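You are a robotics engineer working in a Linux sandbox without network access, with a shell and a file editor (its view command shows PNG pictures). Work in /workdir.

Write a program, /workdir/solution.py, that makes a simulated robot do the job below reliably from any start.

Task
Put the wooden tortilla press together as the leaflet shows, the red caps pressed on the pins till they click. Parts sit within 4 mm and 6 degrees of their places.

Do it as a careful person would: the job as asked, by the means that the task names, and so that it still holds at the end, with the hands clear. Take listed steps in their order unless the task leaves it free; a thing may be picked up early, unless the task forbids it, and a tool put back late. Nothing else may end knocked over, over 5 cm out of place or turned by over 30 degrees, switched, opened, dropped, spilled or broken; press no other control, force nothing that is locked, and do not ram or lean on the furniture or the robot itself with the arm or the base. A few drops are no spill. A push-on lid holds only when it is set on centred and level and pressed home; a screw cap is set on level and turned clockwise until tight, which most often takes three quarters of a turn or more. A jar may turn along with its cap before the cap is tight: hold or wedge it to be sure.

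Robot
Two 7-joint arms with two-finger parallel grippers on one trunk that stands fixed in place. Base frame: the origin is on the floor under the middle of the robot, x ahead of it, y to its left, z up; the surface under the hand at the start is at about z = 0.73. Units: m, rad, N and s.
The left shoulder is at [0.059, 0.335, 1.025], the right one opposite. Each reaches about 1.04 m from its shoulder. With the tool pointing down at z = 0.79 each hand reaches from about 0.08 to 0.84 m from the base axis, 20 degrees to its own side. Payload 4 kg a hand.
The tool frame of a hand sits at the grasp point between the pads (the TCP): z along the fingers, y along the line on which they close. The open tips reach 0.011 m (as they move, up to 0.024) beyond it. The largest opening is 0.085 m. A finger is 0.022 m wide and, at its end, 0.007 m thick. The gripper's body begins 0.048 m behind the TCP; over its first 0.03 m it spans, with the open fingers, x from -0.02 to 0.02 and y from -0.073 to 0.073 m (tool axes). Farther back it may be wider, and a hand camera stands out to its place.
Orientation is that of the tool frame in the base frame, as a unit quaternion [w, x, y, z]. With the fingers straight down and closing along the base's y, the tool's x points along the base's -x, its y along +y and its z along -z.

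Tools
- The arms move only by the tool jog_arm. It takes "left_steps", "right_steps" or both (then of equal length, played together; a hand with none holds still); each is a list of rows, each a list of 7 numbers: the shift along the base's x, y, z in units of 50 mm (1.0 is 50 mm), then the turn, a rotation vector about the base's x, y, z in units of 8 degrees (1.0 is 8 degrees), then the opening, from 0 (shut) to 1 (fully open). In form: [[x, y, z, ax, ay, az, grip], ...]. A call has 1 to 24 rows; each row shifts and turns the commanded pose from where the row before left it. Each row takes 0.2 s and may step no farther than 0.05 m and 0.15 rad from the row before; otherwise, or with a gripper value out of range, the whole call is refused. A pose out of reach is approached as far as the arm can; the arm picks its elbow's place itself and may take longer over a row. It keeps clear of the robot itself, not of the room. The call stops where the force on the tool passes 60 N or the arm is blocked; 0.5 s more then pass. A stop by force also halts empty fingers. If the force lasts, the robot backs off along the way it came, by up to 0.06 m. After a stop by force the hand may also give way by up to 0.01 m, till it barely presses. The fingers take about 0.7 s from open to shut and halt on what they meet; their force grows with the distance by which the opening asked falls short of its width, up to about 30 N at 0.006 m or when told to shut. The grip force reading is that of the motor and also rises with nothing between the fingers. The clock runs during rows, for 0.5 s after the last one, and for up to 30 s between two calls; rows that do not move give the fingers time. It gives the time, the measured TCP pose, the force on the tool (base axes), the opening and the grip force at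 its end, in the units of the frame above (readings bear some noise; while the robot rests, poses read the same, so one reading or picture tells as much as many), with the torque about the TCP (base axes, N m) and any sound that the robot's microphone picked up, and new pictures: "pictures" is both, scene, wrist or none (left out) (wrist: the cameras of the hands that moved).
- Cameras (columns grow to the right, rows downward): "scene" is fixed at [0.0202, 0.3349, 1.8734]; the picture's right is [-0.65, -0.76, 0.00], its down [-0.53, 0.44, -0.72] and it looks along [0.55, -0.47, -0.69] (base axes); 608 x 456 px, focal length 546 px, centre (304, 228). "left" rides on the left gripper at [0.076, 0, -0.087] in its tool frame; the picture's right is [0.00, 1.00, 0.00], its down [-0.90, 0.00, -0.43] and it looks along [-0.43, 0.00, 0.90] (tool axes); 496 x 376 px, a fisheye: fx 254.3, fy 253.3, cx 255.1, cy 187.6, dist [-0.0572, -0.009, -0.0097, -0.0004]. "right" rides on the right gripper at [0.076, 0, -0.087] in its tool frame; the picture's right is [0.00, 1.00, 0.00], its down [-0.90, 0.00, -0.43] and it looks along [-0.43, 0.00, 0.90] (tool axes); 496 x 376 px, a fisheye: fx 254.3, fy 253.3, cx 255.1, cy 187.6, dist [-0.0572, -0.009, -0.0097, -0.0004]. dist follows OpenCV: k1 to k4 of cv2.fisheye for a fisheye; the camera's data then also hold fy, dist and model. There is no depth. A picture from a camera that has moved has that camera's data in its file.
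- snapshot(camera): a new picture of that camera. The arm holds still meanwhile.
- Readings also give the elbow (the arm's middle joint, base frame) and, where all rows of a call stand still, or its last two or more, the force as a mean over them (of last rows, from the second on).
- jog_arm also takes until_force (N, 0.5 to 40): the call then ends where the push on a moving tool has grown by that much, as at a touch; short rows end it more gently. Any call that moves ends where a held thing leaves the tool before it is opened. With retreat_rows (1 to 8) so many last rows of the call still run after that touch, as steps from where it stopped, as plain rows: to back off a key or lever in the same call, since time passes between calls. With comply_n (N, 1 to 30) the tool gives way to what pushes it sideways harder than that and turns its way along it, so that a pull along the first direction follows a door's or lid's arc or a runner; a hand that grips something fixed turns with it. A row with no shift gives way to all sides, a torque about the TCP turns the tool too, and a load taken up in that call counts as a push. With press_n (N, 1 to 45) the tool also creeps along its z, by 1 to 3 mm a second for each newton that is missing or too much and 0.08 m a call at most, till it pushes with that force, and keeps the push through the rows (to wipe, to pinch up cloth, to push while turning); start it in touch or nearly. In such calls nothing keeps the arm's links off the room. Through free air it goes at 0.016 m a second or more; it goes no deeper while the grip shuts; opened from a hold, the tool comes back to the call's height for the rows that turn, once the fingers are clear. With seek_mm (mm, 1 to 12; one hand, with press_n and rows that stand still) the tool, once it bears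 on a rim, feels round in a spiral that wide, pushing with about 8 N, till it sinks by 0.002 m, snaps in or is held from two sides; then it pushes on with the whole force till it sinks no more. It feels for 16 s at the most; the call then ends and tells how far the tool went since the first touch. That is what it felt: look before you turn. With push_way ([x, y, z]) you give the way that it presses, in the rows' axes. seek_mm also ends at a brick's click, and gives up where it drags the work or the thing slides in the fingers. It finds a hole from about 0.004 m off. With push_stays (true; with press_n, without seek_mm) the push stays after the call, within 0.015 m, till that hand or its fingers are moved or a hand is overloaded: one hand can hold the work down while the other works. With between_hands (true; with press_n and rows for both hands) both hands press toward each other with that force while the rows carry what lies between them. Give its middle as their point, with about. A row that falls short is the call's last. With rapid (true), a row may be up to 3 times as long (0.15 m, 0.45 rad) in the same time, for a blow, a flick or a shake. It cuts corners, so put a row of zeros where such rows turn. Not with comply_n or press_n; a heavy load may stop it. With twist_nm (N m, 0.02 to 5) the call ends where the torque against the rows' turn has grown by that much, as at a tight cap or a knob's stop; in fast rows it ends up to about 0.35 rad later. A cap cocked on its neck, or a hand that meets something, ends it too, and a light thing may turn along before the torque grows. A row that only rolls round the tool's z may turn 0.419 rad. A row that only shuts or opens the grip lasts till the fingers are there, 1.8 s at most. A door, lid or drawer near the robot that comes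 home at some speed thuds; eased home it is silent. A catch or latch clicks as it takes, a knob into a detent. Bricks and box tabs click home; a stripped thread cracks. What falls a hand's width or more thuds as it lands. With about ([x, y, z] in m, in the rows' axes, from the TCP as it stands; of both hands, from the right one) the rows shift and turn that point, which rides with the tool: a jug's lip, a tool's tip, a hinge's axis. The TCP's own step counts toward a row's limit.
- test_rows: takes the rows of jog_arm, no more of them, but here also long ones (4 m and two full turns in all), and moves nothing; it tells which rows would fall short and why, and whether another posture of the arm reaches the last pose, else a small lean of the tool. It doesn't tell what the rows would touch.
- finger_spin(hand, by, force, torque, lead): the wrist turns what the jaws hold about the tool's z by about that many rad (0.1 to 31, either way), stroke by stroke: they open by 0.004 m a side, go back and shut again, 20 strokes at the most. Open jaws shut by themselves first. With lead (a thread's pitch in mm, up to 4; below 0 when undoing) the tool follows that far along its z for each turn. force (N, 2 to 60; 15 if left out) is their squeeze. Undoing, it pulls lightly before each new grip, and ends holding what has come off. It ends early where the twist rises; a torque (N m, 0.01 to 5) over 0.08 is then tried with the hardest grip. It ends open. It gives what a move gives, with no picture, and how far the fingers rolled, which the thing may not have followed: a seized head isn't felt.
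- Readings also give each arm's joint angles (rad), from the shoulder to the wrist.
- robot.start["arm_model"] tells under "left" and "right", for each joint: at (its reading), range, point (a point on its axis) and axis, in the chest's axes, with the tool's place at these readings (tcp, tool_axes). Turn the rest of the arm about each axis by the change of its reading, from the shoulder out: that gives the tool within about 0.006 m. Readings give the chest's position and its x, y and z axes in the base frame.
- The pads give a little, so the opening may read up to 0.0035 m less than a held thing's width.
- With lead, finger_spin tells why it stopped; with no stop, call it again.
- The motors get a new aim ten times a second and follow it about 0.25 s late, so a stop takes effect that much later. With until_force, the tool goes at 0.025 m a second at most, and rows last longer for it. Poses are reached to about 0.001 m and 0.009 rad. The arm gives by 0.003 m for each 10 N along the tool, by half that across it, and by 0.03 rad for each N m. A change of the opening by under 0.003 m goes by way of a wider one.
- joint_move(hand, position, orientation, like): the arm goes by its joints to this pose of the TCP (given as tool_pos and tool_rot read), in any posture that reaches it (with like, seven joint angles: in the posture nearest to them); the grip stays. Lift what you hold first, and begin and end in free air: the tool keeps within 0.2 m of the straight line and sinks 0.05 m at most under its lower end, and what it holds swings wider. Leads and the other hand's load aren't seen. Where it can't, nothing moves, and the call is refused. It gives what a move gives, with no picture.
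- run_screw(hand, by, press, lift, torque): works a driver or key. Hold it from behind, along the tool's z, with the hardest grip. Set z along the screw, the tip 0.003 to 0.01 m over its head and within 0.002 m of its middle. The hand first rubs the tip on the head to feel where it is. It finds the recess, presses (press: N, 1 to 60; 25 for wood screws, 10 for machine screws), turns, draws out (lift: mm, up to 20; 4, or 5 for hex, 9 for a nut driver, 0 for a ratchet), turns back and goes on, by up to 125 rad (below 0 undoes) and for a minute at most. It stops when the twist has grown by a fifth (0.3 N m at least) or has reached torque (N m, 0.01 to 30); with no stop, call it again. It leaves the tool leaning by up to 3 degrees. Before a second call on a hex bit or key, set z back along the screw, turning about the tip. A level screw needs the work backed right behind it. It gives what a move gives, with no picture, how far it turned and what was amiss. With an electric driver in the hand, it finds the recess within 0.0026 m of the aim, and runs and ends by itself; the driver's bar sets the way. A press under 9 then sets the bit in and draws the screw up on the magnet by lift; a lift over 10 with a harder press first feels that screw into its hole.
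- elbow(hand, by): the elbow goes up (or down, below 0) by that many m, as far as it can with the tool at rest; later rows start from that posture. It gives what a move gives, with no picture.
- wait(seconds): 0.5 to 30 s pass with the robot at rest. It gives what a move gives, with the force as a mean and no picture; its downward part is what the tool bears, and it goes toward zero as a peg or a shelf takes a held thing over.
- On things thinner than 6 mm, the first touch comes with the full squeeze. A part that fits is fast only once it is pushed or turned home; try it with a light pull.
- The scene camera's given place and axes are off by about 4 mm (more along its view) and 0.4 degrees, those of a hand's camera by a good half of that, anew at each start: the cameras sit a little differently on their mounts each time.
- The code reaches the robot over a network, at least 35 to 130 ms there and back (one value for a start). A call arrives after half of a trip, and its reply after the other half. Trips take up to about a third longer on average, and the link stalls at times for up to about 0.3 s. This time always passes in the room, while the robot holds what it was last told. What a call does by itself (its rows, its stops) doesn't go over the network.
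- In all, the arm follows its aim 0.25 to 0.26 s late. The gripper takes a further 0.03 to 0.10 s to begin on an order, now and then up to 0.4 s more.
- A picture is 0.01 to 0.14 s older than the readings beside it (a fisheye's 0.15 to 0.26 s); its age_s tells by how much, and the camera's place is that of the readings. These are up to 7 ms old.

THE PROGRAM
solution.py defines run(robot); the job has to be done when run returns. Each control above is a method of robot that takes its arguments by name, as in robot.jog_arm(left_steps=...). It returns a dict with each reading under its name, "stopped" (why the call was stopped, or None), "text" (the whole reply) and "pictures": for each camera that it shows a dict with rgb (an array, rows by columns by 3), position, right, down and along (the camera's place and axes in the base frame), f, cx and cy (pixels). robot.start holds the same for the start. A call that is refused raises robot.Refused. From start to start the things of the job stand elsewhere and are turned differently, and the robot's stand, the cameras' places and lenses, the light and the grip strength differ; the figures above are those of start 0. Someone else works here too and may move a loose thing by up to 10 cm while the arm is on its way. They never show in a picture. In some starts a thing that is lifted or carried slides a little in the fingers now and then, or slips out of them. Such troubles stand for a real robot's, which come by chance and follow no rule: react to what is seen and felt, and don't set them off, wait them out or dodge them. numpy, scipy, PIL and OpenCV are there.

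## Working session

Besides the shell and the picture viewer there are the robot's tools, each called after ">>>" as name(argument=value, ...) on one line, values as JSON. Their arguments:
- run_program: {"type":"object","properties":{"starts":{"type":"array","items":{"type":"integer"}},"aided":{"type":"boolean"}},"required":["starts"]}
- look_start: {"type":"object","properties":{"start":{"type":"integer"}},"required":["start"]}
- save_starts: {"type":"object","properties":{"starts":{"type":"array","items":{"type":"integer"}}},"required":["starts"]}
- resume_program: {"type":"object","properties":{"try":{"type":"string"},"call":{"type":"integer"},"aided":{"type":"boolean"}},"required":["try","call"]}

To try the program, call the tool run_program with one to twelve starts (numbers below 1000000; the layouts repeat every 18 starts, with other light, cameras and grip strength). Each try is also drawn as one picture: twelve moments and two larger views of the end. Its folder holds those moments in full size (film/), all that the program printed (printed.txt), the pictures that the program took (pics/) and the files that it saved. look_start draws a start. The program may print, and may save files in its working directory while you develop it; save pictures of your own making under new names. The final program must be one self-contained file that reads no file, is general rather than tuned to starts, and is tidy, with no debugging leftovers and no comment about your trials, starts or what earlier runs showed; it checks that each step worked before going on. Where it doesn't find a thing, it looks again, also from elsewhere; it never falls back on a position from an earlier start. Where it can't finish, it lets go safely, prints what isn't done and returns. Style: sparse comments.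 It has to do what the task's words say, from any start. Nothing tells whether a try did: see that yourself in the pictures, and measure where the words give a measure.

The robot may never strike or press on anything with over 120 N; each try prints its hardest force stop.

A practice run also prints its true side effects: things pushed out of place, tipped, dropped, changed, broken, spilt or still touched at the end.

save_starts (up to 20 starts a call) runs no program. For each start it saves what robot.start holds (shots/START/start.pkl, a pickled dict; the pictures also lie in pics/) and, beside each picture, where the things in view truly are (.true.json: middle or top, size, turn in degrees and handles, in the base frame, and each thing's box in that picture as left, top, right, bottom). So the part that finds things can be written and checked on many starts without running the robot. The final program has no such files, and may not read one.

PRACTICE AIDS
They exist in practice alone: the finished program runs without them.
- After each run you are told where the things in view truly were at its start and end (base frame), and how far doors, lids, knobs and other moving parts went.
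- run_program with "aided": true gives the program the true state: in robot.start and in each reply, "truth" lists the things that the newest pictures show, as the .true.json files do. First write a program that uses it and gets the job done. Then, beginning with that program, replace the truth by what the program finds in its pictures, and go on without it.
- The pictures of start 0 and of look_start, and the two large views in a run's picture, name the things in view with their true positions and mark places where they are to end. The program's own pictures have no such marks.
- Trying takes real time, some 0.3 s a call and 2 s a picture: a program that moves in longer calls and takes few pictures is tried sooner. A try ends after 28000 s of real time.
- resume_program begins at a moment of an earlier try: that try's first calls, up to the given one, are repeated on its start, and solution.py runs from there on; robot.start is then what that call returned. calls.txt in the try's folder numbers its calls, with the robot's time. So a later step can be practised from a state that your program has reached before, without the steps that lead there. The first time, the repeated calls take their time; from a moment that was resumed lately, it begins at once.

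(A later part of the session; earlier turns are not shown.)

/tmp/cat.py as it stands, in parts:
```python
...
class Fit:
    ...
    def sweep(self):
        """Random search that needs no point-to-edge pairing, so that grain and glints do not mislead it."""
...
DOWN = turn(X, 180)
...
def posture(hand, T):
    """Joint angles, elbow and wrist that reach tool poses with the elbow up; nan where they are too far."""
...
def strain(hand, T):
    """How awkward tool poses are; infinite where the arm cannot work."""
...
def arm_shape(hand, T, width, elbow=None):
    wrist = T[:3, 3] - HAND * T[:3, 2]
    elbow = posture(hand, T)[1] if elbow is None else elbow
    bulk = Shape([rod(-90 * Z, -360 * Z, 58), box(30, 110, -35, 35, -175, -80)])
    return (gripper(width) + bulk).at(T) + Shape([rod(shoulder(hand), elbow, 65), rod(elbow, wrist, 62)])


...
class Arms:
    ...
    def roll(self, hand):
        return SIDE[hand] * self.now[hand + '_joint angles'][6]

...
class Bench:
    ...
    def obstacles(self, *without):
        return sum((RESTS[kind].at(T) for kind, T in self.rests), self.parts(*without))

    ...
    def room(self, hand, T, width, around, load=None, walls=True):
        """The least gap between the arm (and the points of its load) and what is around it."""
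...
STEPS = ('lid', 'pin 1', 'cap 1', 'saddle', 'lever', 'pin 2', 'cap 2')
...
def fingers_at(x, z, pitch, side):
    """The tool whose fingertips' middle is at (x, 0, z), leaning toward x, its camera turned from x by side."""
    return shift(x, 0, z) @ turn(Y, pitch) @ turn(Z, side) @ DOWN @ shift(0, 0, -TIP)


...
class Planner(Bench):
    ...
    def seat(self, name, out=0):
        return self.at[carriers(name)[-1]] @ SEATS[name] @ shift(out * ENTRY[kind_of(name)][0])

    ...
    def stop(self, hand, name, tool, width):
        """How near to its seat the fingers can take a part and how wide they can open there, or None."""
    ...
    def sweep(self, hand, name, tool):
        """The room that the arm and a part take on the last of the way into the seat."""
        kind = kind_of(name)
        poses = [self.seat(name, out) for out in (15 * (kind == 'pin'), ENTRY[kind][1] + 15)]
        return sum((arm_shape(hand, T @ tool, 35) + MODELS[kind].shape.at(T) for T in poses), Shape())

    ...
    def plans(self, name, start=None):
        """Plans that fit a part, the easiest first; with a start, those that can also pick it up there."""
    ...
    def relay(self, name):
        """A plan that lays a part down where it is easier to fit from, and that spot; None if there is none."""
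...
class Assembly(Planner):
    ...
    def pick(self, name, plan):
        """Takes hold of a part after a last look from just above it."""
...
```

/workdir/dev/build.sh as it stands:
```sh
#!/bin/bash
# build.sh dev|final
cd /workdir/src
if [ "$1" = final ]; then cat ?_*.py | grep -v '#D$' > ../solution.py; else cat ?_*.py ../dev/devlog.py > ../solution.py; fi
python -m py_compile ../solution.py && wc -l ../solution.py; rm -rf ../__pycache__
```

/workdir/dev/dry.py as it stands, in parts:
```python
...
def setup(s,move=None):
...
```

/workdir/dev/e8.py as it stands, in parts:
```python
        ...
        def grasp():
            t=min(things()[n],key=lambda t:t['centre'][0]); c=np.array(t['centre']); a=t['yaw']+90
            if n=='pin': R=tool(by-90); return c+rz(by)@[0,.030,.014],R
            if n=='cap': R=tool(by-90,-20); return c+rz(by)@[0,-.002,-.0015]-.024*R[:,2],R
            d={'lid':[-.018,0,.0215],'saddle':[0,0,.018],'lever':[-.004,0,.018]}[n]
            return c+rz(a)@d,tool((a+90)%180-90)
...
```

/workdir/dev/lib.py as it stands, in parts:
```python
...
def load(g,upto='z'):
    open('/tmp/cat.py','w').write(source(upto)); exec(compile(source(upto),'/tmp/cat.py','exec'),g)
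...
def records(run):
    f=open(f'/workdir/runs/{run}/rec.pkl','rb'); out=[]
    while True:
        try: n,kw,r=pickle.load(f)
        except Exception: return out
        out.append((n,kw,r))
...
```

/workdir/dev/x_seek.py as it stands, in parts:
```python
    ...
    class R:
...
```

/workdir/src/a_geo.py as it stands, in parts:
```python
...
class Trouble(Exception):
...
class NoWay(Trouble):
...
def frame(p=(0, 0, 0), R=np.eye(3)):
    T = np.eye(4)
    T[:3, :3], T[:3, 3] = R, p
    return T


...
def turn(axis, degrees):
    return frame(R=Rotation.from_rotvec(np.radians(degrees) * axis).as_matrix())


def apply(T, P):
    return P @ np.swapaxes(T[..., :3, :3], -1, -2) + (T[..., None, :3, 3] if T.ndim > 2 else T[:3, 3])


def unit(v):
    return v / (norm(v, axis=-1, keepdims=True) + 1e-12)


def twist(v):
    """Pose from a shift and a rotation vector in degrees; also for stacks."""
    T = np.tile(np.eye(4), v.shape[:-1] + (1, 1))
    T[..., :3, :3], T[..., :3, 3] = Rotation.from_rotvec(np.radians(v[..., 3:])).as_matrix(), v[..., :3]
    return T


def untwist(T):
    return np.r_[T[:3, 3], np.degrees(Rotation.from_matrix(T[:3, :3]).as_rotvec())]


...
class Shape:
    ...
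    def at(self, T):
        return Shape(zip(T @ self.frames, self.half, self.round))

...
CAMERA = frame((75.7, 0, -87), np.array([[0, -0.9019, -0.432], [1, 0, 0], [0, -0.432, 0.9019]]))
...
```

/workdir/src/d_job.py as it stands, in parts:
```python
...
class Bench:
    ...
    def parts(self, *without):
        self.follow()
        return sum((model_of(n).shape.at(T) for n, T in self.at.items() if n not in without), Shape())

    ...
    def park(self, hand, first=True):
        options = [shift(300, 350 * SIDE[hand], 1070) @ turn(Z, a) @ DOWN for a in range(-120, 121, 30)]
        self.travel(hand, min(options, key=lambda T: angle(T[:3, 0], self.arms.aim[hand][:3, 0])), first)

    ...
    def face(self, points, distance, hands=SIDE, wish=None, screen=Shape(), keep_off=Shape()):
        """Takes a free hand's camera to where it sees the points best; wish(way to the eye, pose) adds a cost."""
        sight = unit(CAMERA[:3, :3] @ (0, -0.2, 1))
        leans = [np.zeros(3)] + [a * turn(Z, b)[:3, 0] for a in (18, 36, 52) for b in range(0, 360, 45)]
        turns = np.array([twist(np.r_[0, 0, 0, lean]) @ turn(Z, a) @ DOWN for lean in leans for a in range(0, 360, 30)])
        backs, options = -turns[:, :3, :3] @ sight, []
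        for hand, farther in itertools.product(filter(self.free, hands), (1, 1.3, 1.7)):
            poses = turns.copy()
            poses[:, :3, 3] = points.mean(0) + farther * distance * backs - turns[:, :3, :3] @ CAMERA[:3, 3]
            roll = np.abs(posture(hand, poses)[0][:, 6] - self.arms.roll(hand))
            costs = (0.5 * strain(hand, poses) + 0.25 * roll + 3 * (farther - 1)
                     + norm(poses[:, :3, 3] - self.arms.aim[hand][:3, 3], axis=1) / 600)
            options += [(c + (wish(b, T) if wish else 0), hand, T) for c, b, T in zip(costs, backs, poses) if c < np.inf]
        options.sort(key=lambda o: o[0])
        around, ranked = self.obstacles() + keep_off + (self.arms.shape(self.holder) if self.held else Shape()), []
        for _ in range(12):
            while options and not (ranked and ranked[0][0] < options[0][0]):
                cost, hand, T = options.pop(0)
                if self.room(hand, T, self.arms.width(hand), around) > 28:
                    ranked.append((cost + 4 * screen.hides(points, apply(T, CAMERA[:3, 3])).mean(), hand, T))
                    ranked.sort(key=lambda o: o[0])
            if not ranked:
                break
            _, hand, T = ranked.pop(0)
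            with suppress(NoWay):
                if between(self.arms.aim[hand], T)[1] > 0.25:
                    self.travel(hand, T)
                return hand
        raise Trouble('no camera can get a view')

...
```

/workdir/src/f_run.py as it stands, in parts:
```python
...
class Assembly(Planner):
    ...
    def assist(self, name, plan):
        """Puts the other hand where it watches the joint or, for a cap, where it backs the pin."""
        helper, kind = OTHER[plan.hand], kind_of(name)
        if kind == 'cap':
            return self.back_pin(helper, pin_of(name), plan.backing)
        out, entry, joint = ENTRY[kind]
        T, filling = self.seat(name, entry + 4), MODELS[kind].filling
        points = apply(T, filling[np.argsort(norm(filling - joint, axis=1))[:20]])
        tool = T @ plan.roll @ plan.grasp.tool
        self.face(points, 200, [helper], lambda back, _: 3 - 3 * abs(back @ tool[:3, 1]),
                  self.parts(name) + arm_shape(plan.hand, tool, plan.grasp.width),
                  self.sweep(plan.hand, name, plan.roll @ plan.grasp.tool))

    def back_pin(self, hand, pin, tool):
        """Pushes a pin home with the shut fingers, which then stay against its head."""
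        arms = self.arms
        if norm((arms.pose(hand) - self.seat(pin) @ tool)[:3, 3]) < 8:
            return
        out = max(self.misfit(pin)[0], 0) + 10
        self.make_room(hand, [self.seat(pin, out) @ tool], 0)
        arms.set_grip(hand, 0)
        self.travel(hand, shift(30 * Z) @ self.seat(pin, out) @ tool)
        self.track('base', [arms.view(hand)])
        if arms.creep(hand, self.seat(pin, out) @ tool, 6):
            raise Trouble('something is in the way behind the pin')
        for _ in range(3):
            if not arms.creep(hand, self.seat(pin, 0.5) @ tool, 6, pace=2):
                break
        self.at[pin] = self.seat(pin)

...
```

```bash
cd /workdir; (OMP_NUM_THREADS=1 timeout 560 python dev/dry.py 4 10 11 14 7 > /tmp/d1.txt 2>&1 &  OMP_NUM_THREADS=1 timeout 560 python dev/dry.py 5 8 1 3 9 > /tmp/d2.txt 2>&1; wait); cat /tmp/d1.txt /tmp/d2.txt
```

```text
4 cpu 85 calls 187 [1.29 1.96 1.68 2.97] survey@77 | lid@132 | pin 1@181 | cap 1@243 | saddle@297 | lever@349 | TROUBLE pin 2 no camera can get a view | TROUBLE pin 2 no camera can get a view | TROUBLE pin 2 no camera can get a view | TROUBLE pin 2 no camera can get a view | TROUBLE pin 2 no camera can get a view | TROUBLE pin 2 no camera can get a view | TROUBLE pin 2 no camera can get a view | GAVE UP no camera can get a view
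10 cpu 35 calls 179 [1.21 1.95 1.77 3.09] survey@44 | lid@94 | pin 1@181 | cap 1@254 | saddle@293 | lever@346 | pin 2@426 | cap 2@493
11 cpu 32 calls 173 [1.26 1.99 1.63 3.  ] survey@44 | lid@95 | pin 1@172 | cap 1@231 | saddle@274 | lever@328 | pin 2@403 | cap 2@472
14 cpu 46 calls 197 [1.18 2.4  1.77 3.07] survey@50 | lid@93 | pin 1@168 | cap 1@244 | saddle@287 | lever@369 | pin 2@451 | cap 2@550
7 cpu 53 calls 188 [1.31 2.05 1.64 2.78] survey@46 | lid@102 | relay pin 1  | pin 1@244 | cap 1@314 | saddle@362 | lever@423 | pin 2@482 | cap 2@533
5 cpu 79 calls 198 [1.25 2.29 1.9  2.89] survey@45 | lid@100 | pin 1@201 | cap 1@278 | saddle@326 | lever@404 | TROUBLE pin 2 no camera can get a view | TROUBLE pin 2 no camera can get a view | TROUBLE pin 2 no camera can get a view | TROUBLE pin 2 no camera can get a view | TROUBLE pin 2 no camera can get a view | TROUBLE pin 2 no camera can get a view | TROUBLE pin 2 no camera can get a view | GAVE UP no camera can get a view
8 cpu 42 calls 172 [1.26 2.22 1.58 2.84] survey@46 | relay lid  | lid@136 | pin 1@183 | cap 1@229 | saddle@273 | lever@327 | pin 2@392 | cap 2@455
1 cpu 47 calls 191 [1.19 2.32 1.82 2.88] survey@45 | lid@110 | pin 1@173 | cap 1@249 | saddle@315 | lever@397 | pin 2@471 | cap 2@542
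3 cpu 38 calls 177 [1.31 2.02 1.54 2.89] survey@46 | lid@96 | pin 1@193 | cap 1@257 | saddle@309 | lever@378 | pin 2@443 | cap 2@494
9 cpu 24 calls 161 [1.29 2.16 1.59 2.96] survey@63 | lid@111 | pin 1@157 | cap 1@208 | saddle@254 | lever@298 | pin 2@362 | cap 2@428
```

View /workdir/start0/pics/000_scene.png

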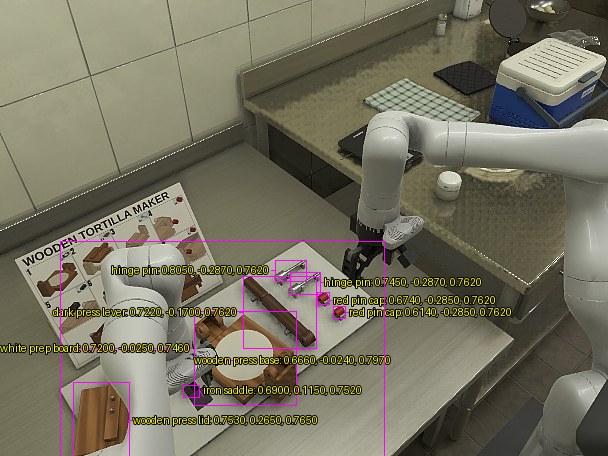

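```bash
cd /workdir; cat > dev/p3.py <<'E'
__name__='x'; exec(open('/workdir/dev/dry.py').read())
def u(T): return untwist(T@DOWN).round(0).tolist()
for s in map(int,sys.argv[1:]):
    job=setup(s); print('==',s,'base',untwist(job.at['base']).round(0)[[0,1,5]],job.bounds)
    for n in STEPS[:5]: job.at[n]=job.seat(n); job.joined.add(n)
    name='pin 2'; print(u(job.at[name]),u(job.seat(name)))
    for p in job.plans(name,job.at[name]):
        T=job.seat(name,80)@p.roll@p.grasp.tool
        print(p.hand,p.cost,u(T),[a.round(0) for a in posture(p.hand,T)[1:]], u(job.at[name]@p.pick@p.grasp.tool))
    for p in job.plans(name)[:4]: print('any',p.hand,p.cost)
    r=job.relay(name); print(r and (r[0].hand,r[0].cost,u(r[1])))
E
python dev/p3.py 4 5
```

```text
== 4 base [543. 120.   0.] [ 843.         -410.16105821  657.0210652 ]
[644.0, -132.0, 762.0, 122.0, -133.0, -0.0] [428.0, 150.0, 836.0, 127.0, -127.0, -0.0]
right 0.042458810779491415 [429.0, 234.0, 847.0, -4.0, 4.0, -90.0] [array([ 278.,  -19., 1207.]), array([ 456.,  234., 1156.])] [645.0, -128.0, 773.0, -0.0, 0.0, -95.0]
any left 0.0
any right 0.042458810779491415
any left 0.09876543209876519
any right 0.09876543209876519
('right', np.float64(0.5034871445439448), [603.0, -77.0, 753.0, 124.0, 124.0, -6.0])
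== 5 base [664.  73.   1.] [ 858.89710518 -436.06090606  607.98331929]
[692.0, -163.0, 762.0, 128.0, -126.0, -0.0] [548.0, 101.0, 836.0, 128.0, -126.0, -0.0]
right 0.01234567901234528 [546.0, 185.0, 847.0, 4.0, -4.0, -89.0] [array([ 313.,  -47., 1207.]), array([ 519.,  185., 1156.])] [691.0, -159.0, 773.0, -0.0, 0.0, -89.0]
any left 0.0
any right 0.01234567901234528
any left 0.09876543209876519
any left 0.09876543209876519
('right', np.float64(0.51503112484155), [654.0, -105.0, 753.0, 172.0, 46.0, -8.0])
```

```bash
cd /workdir; cat > dev/p3.py <<'E'
__name__='x'; exec(open('/workdir/dev/dry.py').read())
def u(T): return untwist(T@DOWN).round(0).tolist()
for s in map(int,sys.argv[1:]):
    job=setup(s); print('==',s,'base',untwist(job.at['base']).round(0)[[0,1,5]],job.bounds)
    for n in STEPS[:5]: job.at[n]=job.seat(n); job.joined.add(n)
    name='pin 2'; plan=job.plans(name,job.at[name])[0]
    sw=job.sweep(plan.hand,name,plan.roll@plan.grasp.tool)
    pts=apply(job.seat(name,80),np.array([[73.,0,0]]))
    sight = unit(CAMERA[:3, :3] @ (0, -0.2, 1))
    leans = [np.zeros(3)] + [a * turn(Z, b)[:3, 0] for a in (18, 36, 52) for b in range(0, 360, 45)]
    turns = np.array([twist(np.r_[0, 0, 0, lean]) @ turn(Z, a) @ DOWN for lean in leans for a in range(0, 360, 30)])
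    backs=-turns[:, :3, :3] @ sight
    for d in (200,260,340):
        poses = turns.copy(); poses[:, :3, 3] = pts.mean(0) + d * backs - turns[:, :3, :3] @ CAMERA[:3, 3]
        ok=strain('left',poses)<np.inf
        r=[(job.room('left',T,35,sw),job.room('left',T,35,job.obstacles()),u(T)) for T in poses[ok]]
        r.sort(key=lambda a:-a[0]); print(d,ok.sum(),[(round(a),round(b),c) for a,b,c in r[:3]])
E
python dev/p3.py 4 5
```

```text
== 4 base [543. 120.   0.] [ 843.         -410.16105821  657.0210652 ]
200 206 [(-6, 61, [508.0, 202.0, 897.0, 35.0, 60.0, 137.0]), (-9, 55, [503.0, 196.0, 907.0, 16.0, 60.0, 110.0]), (-10, 67, [494.0, 233.0, 882.0, -60.0, -16.0, -110.0])]
260 174 [(9, 117, [529.0, 243.0, 936.0, 35.0, 60.0, 137.0]), (-2, 110, [527.0, 240.0, 940.0, 16.0, 60.0, 110.0]), (-4, 114, [523.0, 256.0, 929.0, -60.0, -16.0, -110.0])]
340 157 [(25, 26, [428.0, 353.0, 979.0, -41.0, 41.0, 83.0]), (24, 26, [424.0, 353.0, 980.0, -31.0, 54.0, 110.0]), (18, 26, [432.0, 353.0, 980.0, -47.0, 27.0, 56.0])]
== 5 base [664.  73.   1.] [ 858.89710518 -436.06090606  607.98331929]
200 179 [(-7, 67, [467.0, 121.0, 909.0, 9.0, -35.0, -29.0]), (-14, 67, [467.0, 95.0, 909.0, -9.0, -35.0, 29.0]), (-15, 64, [612.0, 162.0, 908.0, -42.0, -24.0, -144.0])]
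260 140 [(-9, 125, [451.0, 120.0, 970.0, 28.0, -28.0, -87.0]), (-12, 85, [548.0, 245.0, 929.0, -41.0, -41.0, -83.0]), (-15, 126, [456.0, 118.0, 973.0, 37.0, -22.0, -115.0])]
340 128 [(25, 26, [548.0, 304.0, 979.0, -41.0, 41.0, 83.0]), (25, 26, [552.0, 304.0, 980.0, -47.0, 27.0, 56.0]), (18, 26, [544.0, 304.0, 980.0, -31.0, 54.0, 110.0])]
```

```bash
cd /workdir; cat > dev/p3.py <<'E'
__name__='x'; exec(open('/workdir/dev/dry.py').read())
def u(T): return untwist(T@DOWN).round(0).tolist()
for s in map(int,sys.argv[1:]):
    job=setup(s); print('==',s,'base',untwist(job.at['base']).round(0)[[0,1,5]],job.bounds)
    for n in STEPS[:5]: job.at[n]=job.seat(n); job.joined.add(n)
    name='pin 2'; plan=job.plans(name,job.at[name])[0]
    pts=apply(job.seat(name,80),np.array([[73.,0,0]]))
    sight = unit(CAMERA[:3, :3] @ (0, -0.2, 1))
    leans = [np.zeros(3)] + [a * turn(Z, b)[:3, 0] for a in (18, 36, 52) for b in range(0, 360, 45)]
    turns = np.array([twist(np.r_[0, 0, 0, lean]) @ turn(Z, a) @ DOWN for lean in leans for a in range(0, 360, 30)])
    backs=-turns[:, :3, :3] @ sight
    for pitch in (0,20):
      for a in (-40,-25,0,25,40):
        tool=turn(X,a)@fingers_at(-4,-9,pitch,0)
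        T0=job.seat(name,80)@tool
        if strain('right',T0)==np.inf: continue
        sw=job.sweep('right',name,tool)+job.obstacles(); r=[]
        for d in (200,260):
            poses = turns.copy(); poses[:, :3, 3] = pts.mean(0) + d * backs - turns[:, :3, :3] @ CAMERA[:3, 3]
            ok=strain('left',poses)<np.inf
            r+=[(job.room('left',T,35,sw),d,round(b@T0[:3,1],2),u(T)) for T,b in zip(poses[ok],backs[ok])]
        r.sort(key=lambda a:-a[0]); print(pitch,a,'strain %.2f'%strain('right',T0),job.stop('right',name,tool,21),posture('right',T0)[2].round(0),[(round(a),*b) for a,*b in r[:2]])
E
python dev/p3.py 4 5 | sed 's/np.float64//g'
```

```text
== 4 base [543. 120.   0.] [ 843.         -410.16105821  657.0210652 ]
0 0 strain 0.30 (10, 35) [ 428.  234. 1161.] [(13, 260, (-0.34), [529.0, 243.0, 936.0, 35.0, 60.0, 137.0]), (8, 260, (-0.4), [527.0, 240.0, 940.0, 16.0, 60.0, 110.0])]
20 -25 strain 0.49 (18, 35) [ 557.  120. 1112.] [(32, 260, (0.48), [366.0, 157.0, 990.0, -0.0, -18.0, -0.0]), (30, 260, (0.5), [368.0, 152.0, 990.0, -5.0, -18.0, 30.0])]
20 0 strain 0.20 (18, 35) [ 428.  120. 1141.] [(26, 260, (-0.0), [428.0, 294.0, 929.0, -41.0, -41.0, -83.0]), (21, 260, (-0.48), [523.0, 256.0, 929.0, -60.0, -16.0, -110.0])]
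20 40 strain 1.20 None [ 232.  120. 1069.] [(70, 260, (-0.68), [529.0, 243.0, 936.0, 35.0, 60.0, 137.0]), (62, 260, (-0.66), [527.0, 240.0, 940.0, 16.0, 60.0, 110.0])]
== 5 base [664.  73.   1.] [ 858.89710518 -436.06090606  607.98331929]
0 25 strain 0.69 (10, 35) [ 410.  183. 1130.] [(24, 260, (-0.43), [594.0, 150.0, 990.0, -21.0, -12.0, -148.0]), (20, 260, (-0.4), [594.0, 138.0, 992.0, 12.0, 21.0, 148.0])]
20 0 strain 0.20 (18, 35) [ 549.   71. 1141.] [(25, 260, (-0.01), [548.0, 245.0, 929.0, -41.0, -41.0, -83.0]), (20, 260, (0.37), [442.0, 108.0, 963.0, -0.0, -36.0, -0.0])]
```

```bash
cd /workdir; python - <<'E'
p='src/f_run.py'; s=open(p).read()
old=s[s.index("        self.face(points, 200, [helper]"):s.index("    def back_pin")]
new='''        try:
            self.face(points, 200, [helper], lambda back, _: 3 - 3 * abs(back @ tool[:3, 1]),
                      self.parts(name) + arm_shape(plan.hand, tool, plan.grasp.width),
                      self.sweep(plan.hand, name, plan.roll @ plan.grasp.tool))
        except NoWay:
            self.park(helper)

'''
s=s.replace(old,new); open(p,'w').write(s)
p='src/d_job.py'; s=open(p).read()
s=s.replace("raise Trouble('no camera can get a view')","raise NoWay('no camera can get a view')"); open(p,'w').write(s)
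E
(OMP_NUM_THREADS=1 timeout 560 python dev/dry.py 4  > /tmp/d1.txt 2>&1 &  OMP_NUM_THREADS=1 timeout 560 python dev/dry.py 5  > /tmp/d2.txt 2>&1; wait); cat /tmp/d1.txt /tmp/d2.txt; dev/build.sh dev
```

```text
4 cpu 52 calls 167 [1.29 1.99 1.68 2.97] survey@77 | lid@132 | pin 1@181 | cap 1@243 | saddle@297 | lever@349 | pin 2@405 | cap 2@455
5 cpu 51 calls 186 [1.25 2.29 1.9  2.89] survey@45 | lid@100 | pin 1@201 | cap 1@278 | saddle@326 | lever@404 | pin 2@469 | cap 2@529
1689 ../solution.py
```

>>> run_program(starts=[0,4,7,14], aided=true)

```text
start 0: the program ran to its end; ended at 471 s after 175 calls; force stops 0; side effects: none; picture: runs/015_start0/film.png
truly, at the start (base frame, m): wooden press base middle [0.666, -0.024, 0.797], turned -81.0 degrees; wooden press lid middle [0.753, 0.265, 0.765], turned -121.0 degrees; iron saddle middle [0.69, 0.115, 0.752], turned -90.0 degrees; dark press lever middle [0.722, -0.17, 0.762], turned -90.0 degrees; hinge pin middle [0.805, -0.287, 0.762], turned -5.0 degrees; hinge pin middle [0.745, -0.287, 0.762], turned -5.0 degrees; red pin cap middle [0.674, -0.285, 0.762], turned 0.0 degrees; red pin cap middle [0.614, -0.285, 0.762], turned 0.0 degrees; white prep board middle [0.72, -0.025, 0.746], turned -90.0 degrees
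truly, at the end (base frame, m): wooden press base middle [0.667, -0.021, 0.797], turned -79.0 degrees; wooden press lid middle [0.693, -0.016, 0.793], turned -79.0 degrees; iron saddle middle [0.69, 0.115, 0.752], turned -90.0 degrees; dark press lever middle [0.722, -0.17, 0.762], turned -90.0 degrees; hinge pin middle [0.805, -0.287, 0.762], turned -1.0 degrees; hinge pin middle [0.745, -0.287, 0.762], turned -1.0 degrees; red pin cap middle [0.674, -0.285, 0.762], turned 0.0 degrees; red pin cap middle [0.614, -0.285, 0.762], turned 0.0 degrees
truly, parts that move: dial turns from 0 (shut) to 355 (open) degrees: 0 at the start, 0 to 0 on the way, 0 at the end
Not fitted: pin 1, cap 1, saddle, lever, pin 2, cap 2; the left arm was held up: stopped in row 16 (left hand): the arm was blocked (upper arm on something outside); the commanded pose is now the measured one.

start 4: the program ran to its end; ended at 677 s after 277 calls; force stops 0; side effects: none; picture: runs/015_start4/film.png
truly, at the start (base frame, m): wooden press base middle [0.543, 0.12, 0.797], turned -90.0 degrees; wooden press lid middle [0.627, 0.458, 0.765], turned 103.0 degrees; iron saddle middle [0.738, 0.25, 0.752], turned 162.0 degrees; dark press lever middle [0.499, -0.032, 0.757], turned -106.0 degrees; hinge pin middle [0.702, -0.163, 0.762], turned -10.0 degrees; hinge pin middle [0.642, -0.158, 0.762], turned -10.0 degrees; red pin cap middle [0.572, -0.15, 0.762], turned -5.0 degrees; red pin cap middle [0.512, -0.144, 0.762], turned -5.0 degrees; white prep board middle [0.64, 0.106, 0.746], turned -95.0 degrees; dial middle [0.59, -0.51, 0.948], turned to 0.0 degrees (shut 0.0, open 355.0); kitchen timer middle [0.59, -0.51, 0.917], turned -100.0 degrees
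truly, at the end (base frame, m): wooden press base middle [0.543, 0.12, 0.797], turned -90.0 degrees; wooden press lid middle [0.57, 0.119, 0.793], turned -90.0 degrees; iron saddle middle [0.559, 0.118, 0.814], turned 90.0 degrees; dark press lever middle [0.545, 0.12, 0.836], turned -90.0 degrees; hinge pin middle [0.658, 0.124, 0.787], turned 0.0 degrees; red pin cap middle [0.428, 0.077, 0.836], turned 0.0 degrees; red pin cap middle [0.657, 0.076, 0.787], turned 0.0 degrees; dial middle [0.59, -0.51, 0.948], turned to 0.0 degrees (shut 0.0, open 355.0); kitchen timer middle [0.59, -0.51, 0.917], turned -100.0 degrees
truly, parts that move: dial turns from 0 (shut) to 355 (open) degrees: 0 at the start, 0 to 0 on the way, 0 at the end

start 7: the program ran to its end; ended at 686 s after 271 calls; force stops 0; side effects: none; picture: runs/015_start7/film.png
truly, at the start (base frame, m): wooden press base middle [0.712, 0.03, 0.797], turned -90.0 degrees; wooden press lid middle [0.667, 0.357, 0.765], turned 162.0 degrees; iron saddle middle [0.723, 0.164, 0.752], turned 69.0 degrees; dark press lever middle [0.51, -0.203, 0.744], turned -8.0 degrees; hinge pin middle [0.797, -0.232, 0.762], turned -6.0 degrees; hinge pin middle [0.737, -0.232, 0.762], turned -6.0 degrees; red pin cap middle [0.666, -0.23, 0.762], turned 0.0 degrees; red pin cap middle [0.606, -0.23, 0.762], turned 0.0 degrees
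truly, at the end (base frame, m): wooden press base middle [0.713, 0.028, 0.797], turned -92.0 degrees; wooden press lid middle [0.74, 0.027, 0.793], turned -92.0 degrees; iron saddle middle [0.723, 0.164, 0.752], turned 69.0 degrees; dark press lever middle [0.51, -0.203, 0.744], turned -8.0 degrees; hinge pin middle [0.829, 0.046, 0.787], turned -167.0 degrees; hinge pin middle [0.737, -0.233, 0.762], turned -179.0 degrees; red pin cap middle [0.666, -0.23, 0.762], turned 0.0 degrees; red pin cap middle [0.606, -0.23, 0.762], turned 0.0 degrees
truly, parts that move: dial turns from 0 (shut) to 355 (open) degrees: 0 at the start, 0 to 0 on the way, 0 at the end
Not fitted: cap 1, saddle, lever, pin 2, cap 2; the base is not where it was.

start 14: the program ran to its end; ended at 785 s after 319 calls; force stops 0; side effects: none; picture: runs/015_start14/film.png
truly, at the start (base frame, m): wooden press base middle [0.549, 0.125, 0.797], turned 99.0 degrees; wooden press lid middle [0.556, 0.457, 0.765], turned 93.0 degrees; iron saddle middle [0.48, 0.297, 0.752], turned 48.0 degrees; dark press lever middle [0.574, -0.027, 0.756], turned -90.0 degrees; hinge pin middle [0.701, -0.103, 0.762], turned -5.0 degrees; hinge pin middle [0.641, -0.103, 0.762], turned -5.0 degrees; red pin cap middle [0.57, -0.101, 0.762], turned 0.0 degrees; red pin cap middle [0.51, -0.101, 0.762], turned 0.0 degrees; white prep board middle [0.617, 0.159, 0.746], turned -90.0 degrees
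truly, at the end (base frame, m): wooden press base middle [0.548, 0.126, 0.797], turned 99.0 degrees; wooden press lid middle [0.522, 0.122, 0.793], turned 98.0 degrees; iron saddle middle [0.534, 0.124, 0.814], turned 99.0 degrees; dark press lever middle [0.546, 0.126, 0.836], turned 99.0 degrees; hinge pin middle [0.435, 0.105, 0.787], turned 9.0 degrees; hinge pin middle [0.662, 0.139, 0.836], turned -172.0 degrees; red pin cap middle [0.655, 0.186, 0.836], turned -171.0 degrees; red pin cap middle [0.428, 0.152, 0.787], turned -171.0 degrees; dial middle [0.54, -0.51, 0.948], turned to 0.0 degrees (shut 0.0, open 355.0); kitchen timer middle [0.54, -0.51, 0.917], turned -100.0 degrees
truly, parts that move: dial turns from 0 (shut) to 355 (open) degrees: 0 at the start, 0 to 0 on the way, 0 at the end
```

```bash
cd /workdir; for s in 0 4 7 14; do echo == $s; grep -E "STEP|TROUBLE|DONE|plan|end|relay|!" runs/015_start$s/log.txt | grep -v "as much as was asked" | cut -c1-190 | head -48; done
```

```text
== 0
25 64s STEP lid
30 108s plan lid left 0.2 [6.9, 0.0, 47.0, -0.0, -10.0, -0.0] [0.0, 0.0, 0.0] [0.0, 0.0, 0.0]
62 169s DONE lid (693.1,-16.1,793.1) yaw 10.8 pitch -0.0 roll 0.0 ERR(0.1,-0.1,0.1) -0.2 tilt 0
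62 169s STEP pin 1
72 201s plan pin 1 right 0.9 [-4.0, 0.0, 16.0, -0.0, 0.0, 0.0] [10.0, 0.0, 0.0] [25.0, 0.0, 0.0]
78 223s TROUBLE pin 1 the pin is not where it was
89 250s plan pin 1 right 0.9 [-4.0, 0.0, 16.0, -0.0, 0.0, 0.0] [10.0, 0.0, 0.0] [25.0, 0.0, 0.0]
94 271s ! jog_arm stopped in row 12 (left hand): the arm was blocked (upper arm on something outside); the c []
94 271s TROUBLE pin 1 the left arm was held up: stopped in row 12 (left hand): the arm was blocked (upper arm on something outside); the commanded pose is now the measured one
108 300s plan pin 1 right 0.9 [-4.0, 0.0, 16.0, -0.0, 0.0, 0.0] [10.0, 0.0, 0.0] [25.0, 0.0, 0.0]
109 308s ! jog_arm stopped in row 12 (left hand): the arm was blocked (upper arm on something outside); the c []
109 308s TROUBLE pin 1 the left arm was held up: stopped in row 12 (left hand): the arm was blocked (upper arm on something outside); the commanded pose is now the measured one
122 336s plan pin 1 right 0.9 [-4.0, 0.0, 16.0, -0.0, 0.0, 0.0] [10.0, 0.0, 0.0] [25.0, 0.0, 0.0]
123 343s ! jog_arm stopped in row 15 (left hand): the arm was blocked (upper arm on something outside); the c []
123 343s TROUBLE pin 1 the left arm was held up: stopped in row 15 (left hand): the arm was blocked (upper arm on something outside); the commanded pose is now the measured one
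136 369s plan pin 1 right 0.9 [-4.0, 0.0, 16.0, -0.0, 0.0, 0.0] [10.0, 0.0, 0.0] [25.0, 0.0, 0.0]
137 376s ! jog_arm stopped in row 16 (left hand): the arm was blocked (upper arm on something outside); the c []
137 376s TROUBLE pin 1 the left arm was held up: stopped in row 16 (left hand): the arm was blocked (upper arm on something outside); the commanded pose is now the measured one
150 401s plan pin 1 right 0.9 [-4.0, 0.0, 16.0, -0.0, 0.0, 0.0] [10.0, 0.0, 0.0] [25.0, 0.0, 0.0]
151 409s ! jog_arm stopped in row 15 (left hand): the arm was blocked (upper arm on something outside); the c []
151 409s TROUBLE pin 1 the left arm was held up: stopped in row 15 (left hand): the arm was blocked (upper arm on something outside); the commanded pose is now the measured one
163 431s plan pin 1 right 0.9 [-4.0, 0.0, 16.0, -0.0, 0.0, 0.0] [10.0, 0.0, 0.0] [25.0, 0.0, 0.0]
164 438s ! jog_arm stopped in row 16 (left hand): the arm was blocked (upper arm on something outside); the c []
164 438s TROUBLE pin 1 the left arm was held up: stopped in row 16 (left hand): the arm was blocked (upper arm on something outside); the commanded pose is now the measured one
175 471s end real 619s cpu 101s
== 4
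31 90s STEP lid
36 131s plan lid left 1.1 [9.0, -0.0, 45.5, -0.0, -0.0, 180.0] [0.0, 0.0, 0.0] [0.0, 0.0, 0.0]
41 143s TROUBLE lid the lid is not where it was
55 178s plan lid left 1.1 [9.0, -0.0, 45.5, -0.0, -0.0, 180.0] [0.0, 0.0, 0.0] [0.0, 0.0, 0.0]
80 228s DONE lid (570.9,118.9,793.1) yaw 0.1 pitch -0.0 roll 0.3 ERR(0.9,-0.1,0.1) 0.1 tilt 0
80 228s STEP pin 1
94 279s plan pin 1 right 0.3 [-1.6, 0.0, 12.5, -0.0, 10.0, 0.0] [0.0, 0.0, 0.0] [20.0, 0.0, 0.0]
116 335s DONE pin 1 (657.6,138.5,788.5) yaw -90.2 pitch 2.9 roll -0.0 ERR(-0.4,-0.5,1.5)
116 335s STEP cap 1
123 351s plan cap 1 right 0.5 [19.7, 0.0, 21.9, -0.0, 10.0, 0.0] [-5.0, 0.0, 0.0] [5.0, 0.0, 0.0]
148 396s ! jog_arm  ['heard: snap']
151 400s DONE cap 1 (657.8,77.1,787.7) yaw -90.0 pitch 0.1 roll -0.1 ERR(0.8,1.1,0.7)
151 400s STEP saddle
155 409s plan saddle left 0.1 [0.0, 0.0, 17.0, -0.0, 0.0, 0.0] [0.0, 0.0, 0.0] [0.0, 0.0, 0.0]
176 453s DONE saddle (558.4,118.4,814.0) yaw -0.0 pitch 0.7 roll -2.3 ERR(-0.6,-0.6,-0.0) -0.0 tilt 0
176 453s STEP lever
181 466s plan lever right 0.1 [112.0, -0.0, 15.0, -0.0, -0.0, 180.0] [0.0, 0.0, 0.0] [0.0, 0.0, 0.0]
206 516s DONE lever (543.9,120.5,836.7) yaw 0.1 pitch -0.1 roll 0.5 ERR(-0.1,0.5,0.7) 0.1 tilt 0
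206 516s STEP pin 2
215 543s plan pin 2 right 0.0 [-4.0, 0.0, 11.0, -0.0, 0.0, 0.0] [0.0, 0.0, 0.0] [-5.0, 0.0, 0.0]
238 604s DONE pin 2 (428.3,135.4,837.4) yaw -90.1 pitch 2.9 roll -0.0 ERR(0.3,-0.6,1.4)
238 604s STEP cap 2
245 624s plan cap 2 right 0.3 [19.7, 0.0, 17.5, -0.0, 10.0, 0.0] [0.0, 0.0, 0.0] [0.0, 0.0, 0.0]
271 663s ! jog_arm  ['heard: snap']
274 668s DONE cap 2 (427.7,77.4,837.1) yaw -90.1 pitch 0.1 roll -0.1 ERR(-0.3,0.4,1.1)
277 677s end real 953s cpu 119s
== 7
22 55s STEP lid
27 97s plan lid left 0.3 [6.9, 0.0, 47.0, -0.0, -10.0, -0.0] [0.0, 0.0, 0.0] [0.0, 0.0, 0.0]
54 152s DONE lid (737.6,31.0,793.2) yaw -0.5 pitch -0.1 roll 0.3 ERR(0.6,-0.0,0.2) -0.5 tilt 0
54 152s STEP pin 1
64 183s plan pin 1 left 2.8 [-11.0, 0.0, 18.3, -0.0, -30.0, -0.0] [30.0, 0.0, 0.0] [20.0, 0.0, 0.0]
108 312s TROUBLE pin 1 the pin does not go in
126 360s DONE pin 1 (830.0,46.1,783.8) yaw -91.8 pitch -0.8 roll -0.0 ERR(1.0,0.1,-3.2)
126 360s STEP cap 1
132 376s plan cap 1 right 1.0 [19.7, 0.0, 21.9, -0.0, 10.0, 0.0] [0.0, 0.0, 0.0] [25.0, 0.0, 0.0]
139 394s TROUBLE cap 1 the base is not where it was
149 416s plan cap 1 right 1.0 [19.7, 0.0, 21.9, -0.0, 10.0, 0.0] [0.0, 0.0, 0.0] [25.0, 0.0, 0.0]
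154 426s TROUBLE cap 1 the base is not where it was
170 464s DONE pin 1 (829.7,44.9,784.7) yaw -91.3 pitch 0.4 roll -0.0 ERR(0.7,-1.1,-2.3)
174 473s plan cap 1 right 0.9 [19.7, 0.0, 21.9, -0.0, 10.0, 0.0] [0.0, 0.0, 0.0] [25.0, 0.0, 0.0]
177 478s TROUBLE cap 1 the base is not where it was
193 515s DONE pin 1 (830.5,44.9,784.9) yaw -89.9 pitch -0.2 roll -0.0 ERR(1.5,-1.1,-2.1)
197 526s plan cap 1 right 1.0 [19.7, 0.0, 21.9, -0.0, 10.0, 0.0] [0.0, 0.0, 0.0] [25.0, 0.0, 0.0]
200 531s TROUBLE cap 1 the base is not where it was
214 560s plan cap 1 right 1.0 [19.7, 0.0, 21.9, -0.0, 10.0, 0.0] [0.0, 0.0, 0.0] [25.0, 0.0, 0.0]
217 566s TROUBLE cap 1 the base is not where it was
231 596s plan cap 1 right 0.9 [19.7, 0.0, 21.9, -0.0, 10.0, 0.0] [0.0, 0.0, 0.0] [25.0, 0.0, 0.0]
235 603s TROUBLE cap 1 the base is not where it was
252 640s DONE pin 1 (830.4,45.2,784.7) yaw -89.9 pitch -0.9 roll -0.0 ERR(1.4,-0.8,-2.3)
257 653s plan cap 1 right 0.9 [19.7, 0.0, 21.9, -0.0, 10.0, 0.0] [0.0, 0.0, 0.0] [25.0, 0.0, 0.0]
260 658s TROUBLE cap 1 the base is not where it was
271 686s end real 986s cpu 111s
== 14
23 59s STEP lid
28 100s plan lid left 0.7 [9.0, -0.0, 45.5, -0.0, -0.0, 180.0] [0.0, 0.0, 0.0] [0.0, 0.0, 0.0]
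51 141s DONE lid (521.4,121.2,793.7) yaw -171.5 pitch 0.3 roll -0.1 ERR(-0.6,0.2,0.7) -0.5 tilt 0
51 141s STEP pin 1
61 168s plan pin 1 right 0.0 [-4.0, 0.0, 11.0, -0.0, 0.0, 0.0] [5.0, 0.0, 0.0] [0.0, 0.0, 0.0]
82 233s ! jog_arm stopped in row 3 (right hand): it sank and bears again, or is held from two sides; the com []
87 237s DONE pin 1 (437.1,93.2,788.7) yaw 97.7 pitch 2.9 roll 0.0 ERR(0.1,1.2,1.7)
87 237s STEP cap 1
92 247s plan cap 1 left 0.6 [19.7, 0.0, 21.9, -0.0, 10.0, 0.0] [0.0, 0.0, 0.0] [10.0, 0.0, 0.0]
127 323s ! jog_arm  ['heard: snap']
130 327s DONE cap 1 (428.3,151.1,788.0) yaw 98.0 pitch 0.0 roll 0.0 ERR(0.3,-0.9,1.0)
130 327s STEP saddle
136 341s plan saddle left 0.1 [-3.0, -0.0, 18.5, -15.7, -0.0, 179.3] [0.0, 0.0, 180.0] [0.0, 0.0, 0.0]
142 357s TROUBLE saddle the saddle is not where it was
164 408s plan saddle left 0.0 [0.0, 0.0, 17.0, -0.0, 0.0, 0.0] [0.0, 0.0, 0.0] [0.0, 0.0, 180.0]
186 451s DONE saddle (532.6,124.0,814.9) yaw 8.2 pitch 0.5 roll 0.4 ERR(-0.4,0.0,0.9) 0.2 tilt 0
186 451s STEP lever
195 474s plan lever left 0.1 [112.0, -0.0, 15.0, -0.0, -0.0, 180.0] [0.0, 0.0, 0.0] [0.0, 0.0, 0.0]
228 559s DONE lever (546.0,125.2,836.8) yaw -171.9 pitch 0.2 roll 0.5 ERR(-1.0,0.2,0.8) 0.1 tilt 0
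228 559s STEP pin 2
240 592s plan pin 2 left 0.2 [-4.0, 0.0, 11.0, -0.0, 0.0, 0.0] [5.0, 0.0, 0.0] [0.0, 0.0, 0.0]
268 667s DONE pin 2 (664.1,129.9,837.8) yaw 97.9 pitch 3.8 roll 0.0 ERR(0.1,0.9,1.8)
268 667s STEP cap 2
276 686s plan cap 2 left 0.7 [15.5, 0.0, 21.6, -0.0, 0.0, 0.0] [0.0, 0.0, 0.0] [0.0, 0.0, 0.0]
314 771s ! jog_arm  ['heard: snap']
317 775s DONE cap 2 (655.4,185.4,836.4) yaw 98.4 pitch 0.3 roll -0.1 ERR(0.4,-0.6,0.4)
319 785s end real 1172s cpu 117s
```

View /workdir/runs/015_start0/film.png

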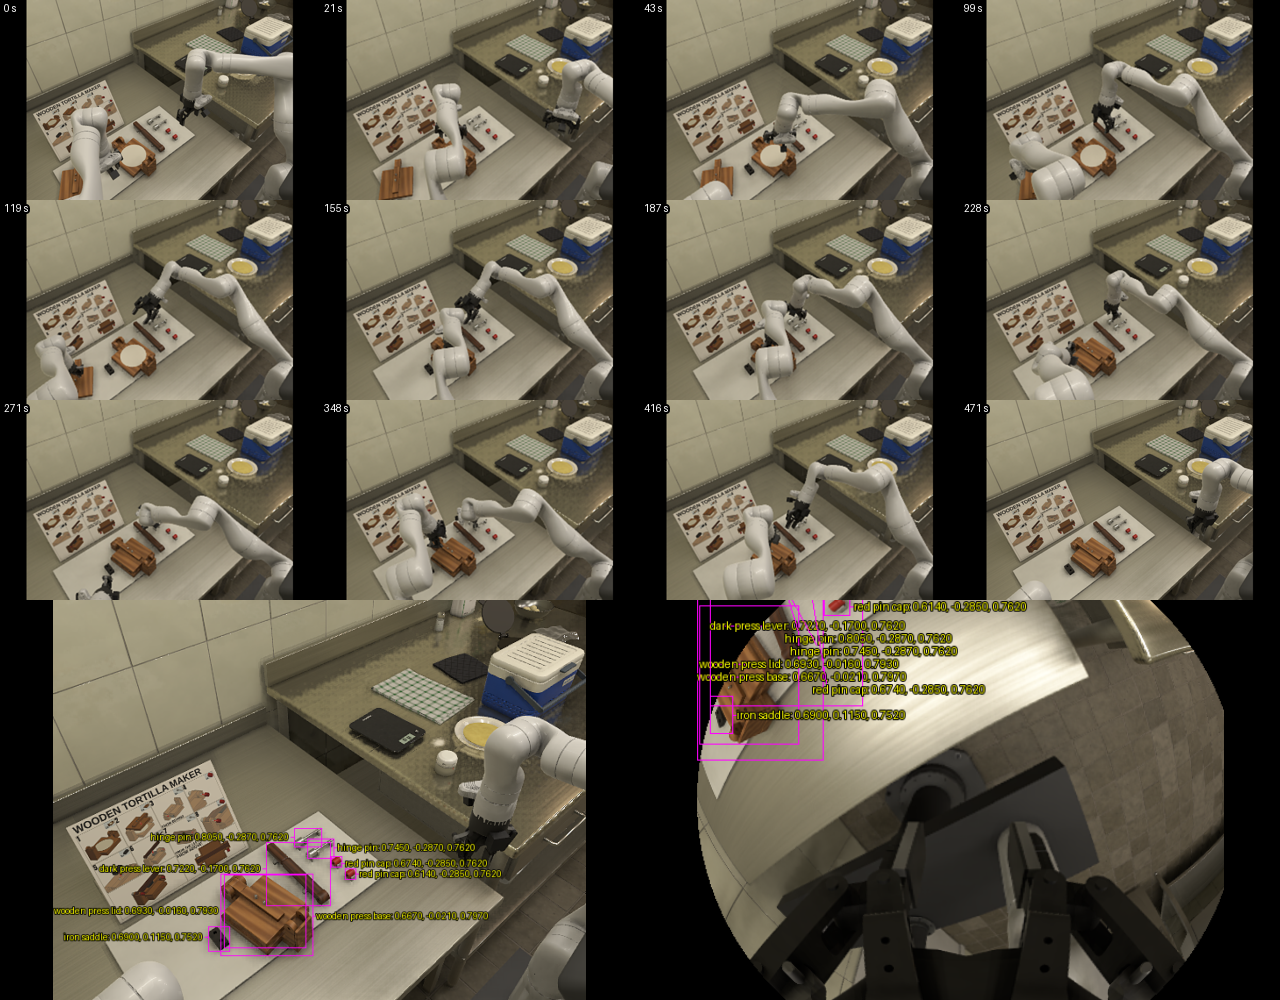

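```bash
cd /workdir; cat > dev/q1.py <<'E'
exec(open('/workdir/dev/lib.py').read()); load(globals(),'f')
run=sys.argv[1]; R=records(run)
for i in range(int(sys.argv[2]),int(sys.argv[3])+1):
    n,kw,r=R[i]
    if 'left_tool_pos' not in r: print(i,n,kw); continue
    h='left' if 'left_steps' in kw or kw.get('hand')=='left' else 'right'
    if n=='snapshot': print(i,n,kw); continue
    w,x,y,z=r[h+'_tool_rot']; T=frame(1e3*np.array(r[h+'_tool_pos']),Rotation.from_quat([x,y,z,w]).as_matrix())
    o={k:v for k,v in kw.items() if 'steps' not in k and k not in('pictures','push_way','hand')}
    s=f"{i} {r['time']:.0f} {n[:5]} {h[0]} {len(kw.get(h+'_steps',[]))} {o or ''} {untwist(T@DOWN).round(1).tolist()} w{r[h+'_grip_width']*1e3:.1f} F{r[h+'_wrist_force']}"
    if len(sys.argv)>4: s+=f" e{(1e3*np.array(r[h+'_elbow'])).round().tolist()} m{posture(h,T)[1].round().tolist()} q{np.round(r[h+'_joint angles'],1).tolist()}"
    print(s,(r['stopped'] or '')[:60])
E
python dev/q1.py 015_start0 88 98 e;  python dev/q1.py 015_start0 106 112 e; grep floor runs/015_start0/log.txt
```

```text
88 250 jog_a r 14  [737.4, -222.1, 837.1, -25.5, -25.4, -0.1] w41.5 F[0.4, 0.0, 0.1] e[356.0, -148.0, 1265.0] m[374.0, -194.0, 1270.0] q[0.6, 1.0, 0.3, 1.2, 0.4, 0.8, -0.7] 
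89 snapshot {'camera': 'right'}
90 256 jog_a l 7  [432.2, 49.4, 971.5, 46.9, -12.2, -143.7] w40.4 F[0.2, -0.1, -0.1] e[115.0, 240.0, 1434.0] m[119.0, 242.0, 1432.0] q[1.1, 0.3, 0.1, 2.1, 0.9, 0.6, 1.0] 
91 260 jog_a l 21  [456.7, 111.5, 971.4, 11.8, -39.1, -67.0] w41.1 F[-0.5, -0.9, 0.2] e[93.0, 286.0, 1441.0] m[101.0, 300.0, 1443.0] q[1.0, 0.1, 0.4, 2.3, 0.9, 0.2, -0.2] 
92 265 jog_a l 21  [481.1, 178.1, 971.4, -27.7, -34.2, 9.3] w41.1 F[0.6, 0.9, 0.1] e[133.0, 426.0, 1428.0] m[112.0, 323.0, 1442.0] q[-0.8, 0.3, -1.1, 2.3, 0.1, -0.0, -0.5] 
93 268 elbow l 0 {'by': 0.2} [481.0, 177.9, 971.4, -27.7, -34.2, 9.2] w41.1 F[0.4, -0.4, 0.2] e[129.0, 408.0, 1430.0] m[112.0, 323.0, 1442.0] q[-0.8, 0.3, -1.0, 2.3, 1.0, -0.1, -1.3] 
94 271 jog_a l 21  [490.1, 200.6, 975.9, -42.7, -22.6, 44.3] w41.1 F[0.8, -0.1, -2.8] e[138.0, 484.0, 1407.0] m[128.0, 333.0, 1440.0] q[-1.0, 0.4, -1.3, 2.3, 0.7, -0.0, -1.6] stopped in row 12 (left hand): the arm was blocked (upper ar
95 275 jog_a r 16  [656.6, -93.5, 966.9, 17.9, 4.5, -29.8] w41.5 F[-0.8, -0.6, 0.1] e[356.0, -275.0, 1318.0] m[354.0, -261.0, 1318.0] q[0.2, 0.8, -0.1, 0.9, -0.3, 1.3, -0.7] 
96 snapshot {'camera': 'right'}
97 278 jog_a l 10  [609.7, 12.2, 966.0, -18.1, -4.9, 59.6] w41.1 F[-0.2, 0.0, 0.2] e[349.0, 316.0, 1334.0] m[279.0, 216.0, 1366.0] q[0.1, 0.8, -0.8, 1.3, 0.6, 1.0, -1.9] 
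98 281 elbow l 0 {'by': 0.2} [609.6, 12.3, 966.1, -18.2, -4.8, 59.6] w40.3 F[0.0, -0.2, -0.2] e[284.0, 232.0, 1363.0] m[279.0, 216.0, 1366.0] q[0.4, 0.6, -0.1, 1.3, -0.1, 0.9, -1.5] 
106 snapshot {'camera': 'right'}
107 300 jog_a r 19  [738.2, -232.9, 844.2, -31.6, -18.4, 28.9] w41.5 F[-0.1, -0.2, 0.0] e[356.0, -150.0, 1269.0] m[372.0, -202.0, 1276.0] q[0.6, 0.9, 0.4, 1.3, 0.4, 0.7, -0.2] 
108 snapshot {'camera': 'right'}
109 308 jog_a l 13  [627.3, 160.6, 941.4, -52.1, -3.1, 77.8] w40.6 F[0.1, 0.5, 0.0] e[282.0, 476.0, 1352.0] m[266.0, 327.0, 1392.0] q[-0.6, 0.7, -0.9, 1.9, -0.6, 0.1, -0.9] stopped in row 12 (left hand): the arm was blocked (upper ar
110 312 jog_a l 17  [654.5, 30.5, 965.7, -17.4, 4.8, 29.5] w40.6 F[0.3, -0.4, 0.7] e[377.0, 264.0, 1295.0] m[360.0, 227.0, 1301.0] q[0.2, 0.9, -0.3, 0.8, -0.0, 1.3, -0.9] 
111 snapshot {'camera': 'left'}
112 318 jog_a r 21  [654.8, -89.7, 967.2, 17.8, 4.2, -29.8] w41.5 F[0.4, -0.7, -0.4] e[352.0, -257.0, 1317.0] m[352.0, -259.0, 1320.0] q[0.3, 0.8, 0.1, 1.0, -0.4, 1.3, -0.7] 
25 64s floor 742.0 [909.1, -497.0, 484.9]
```

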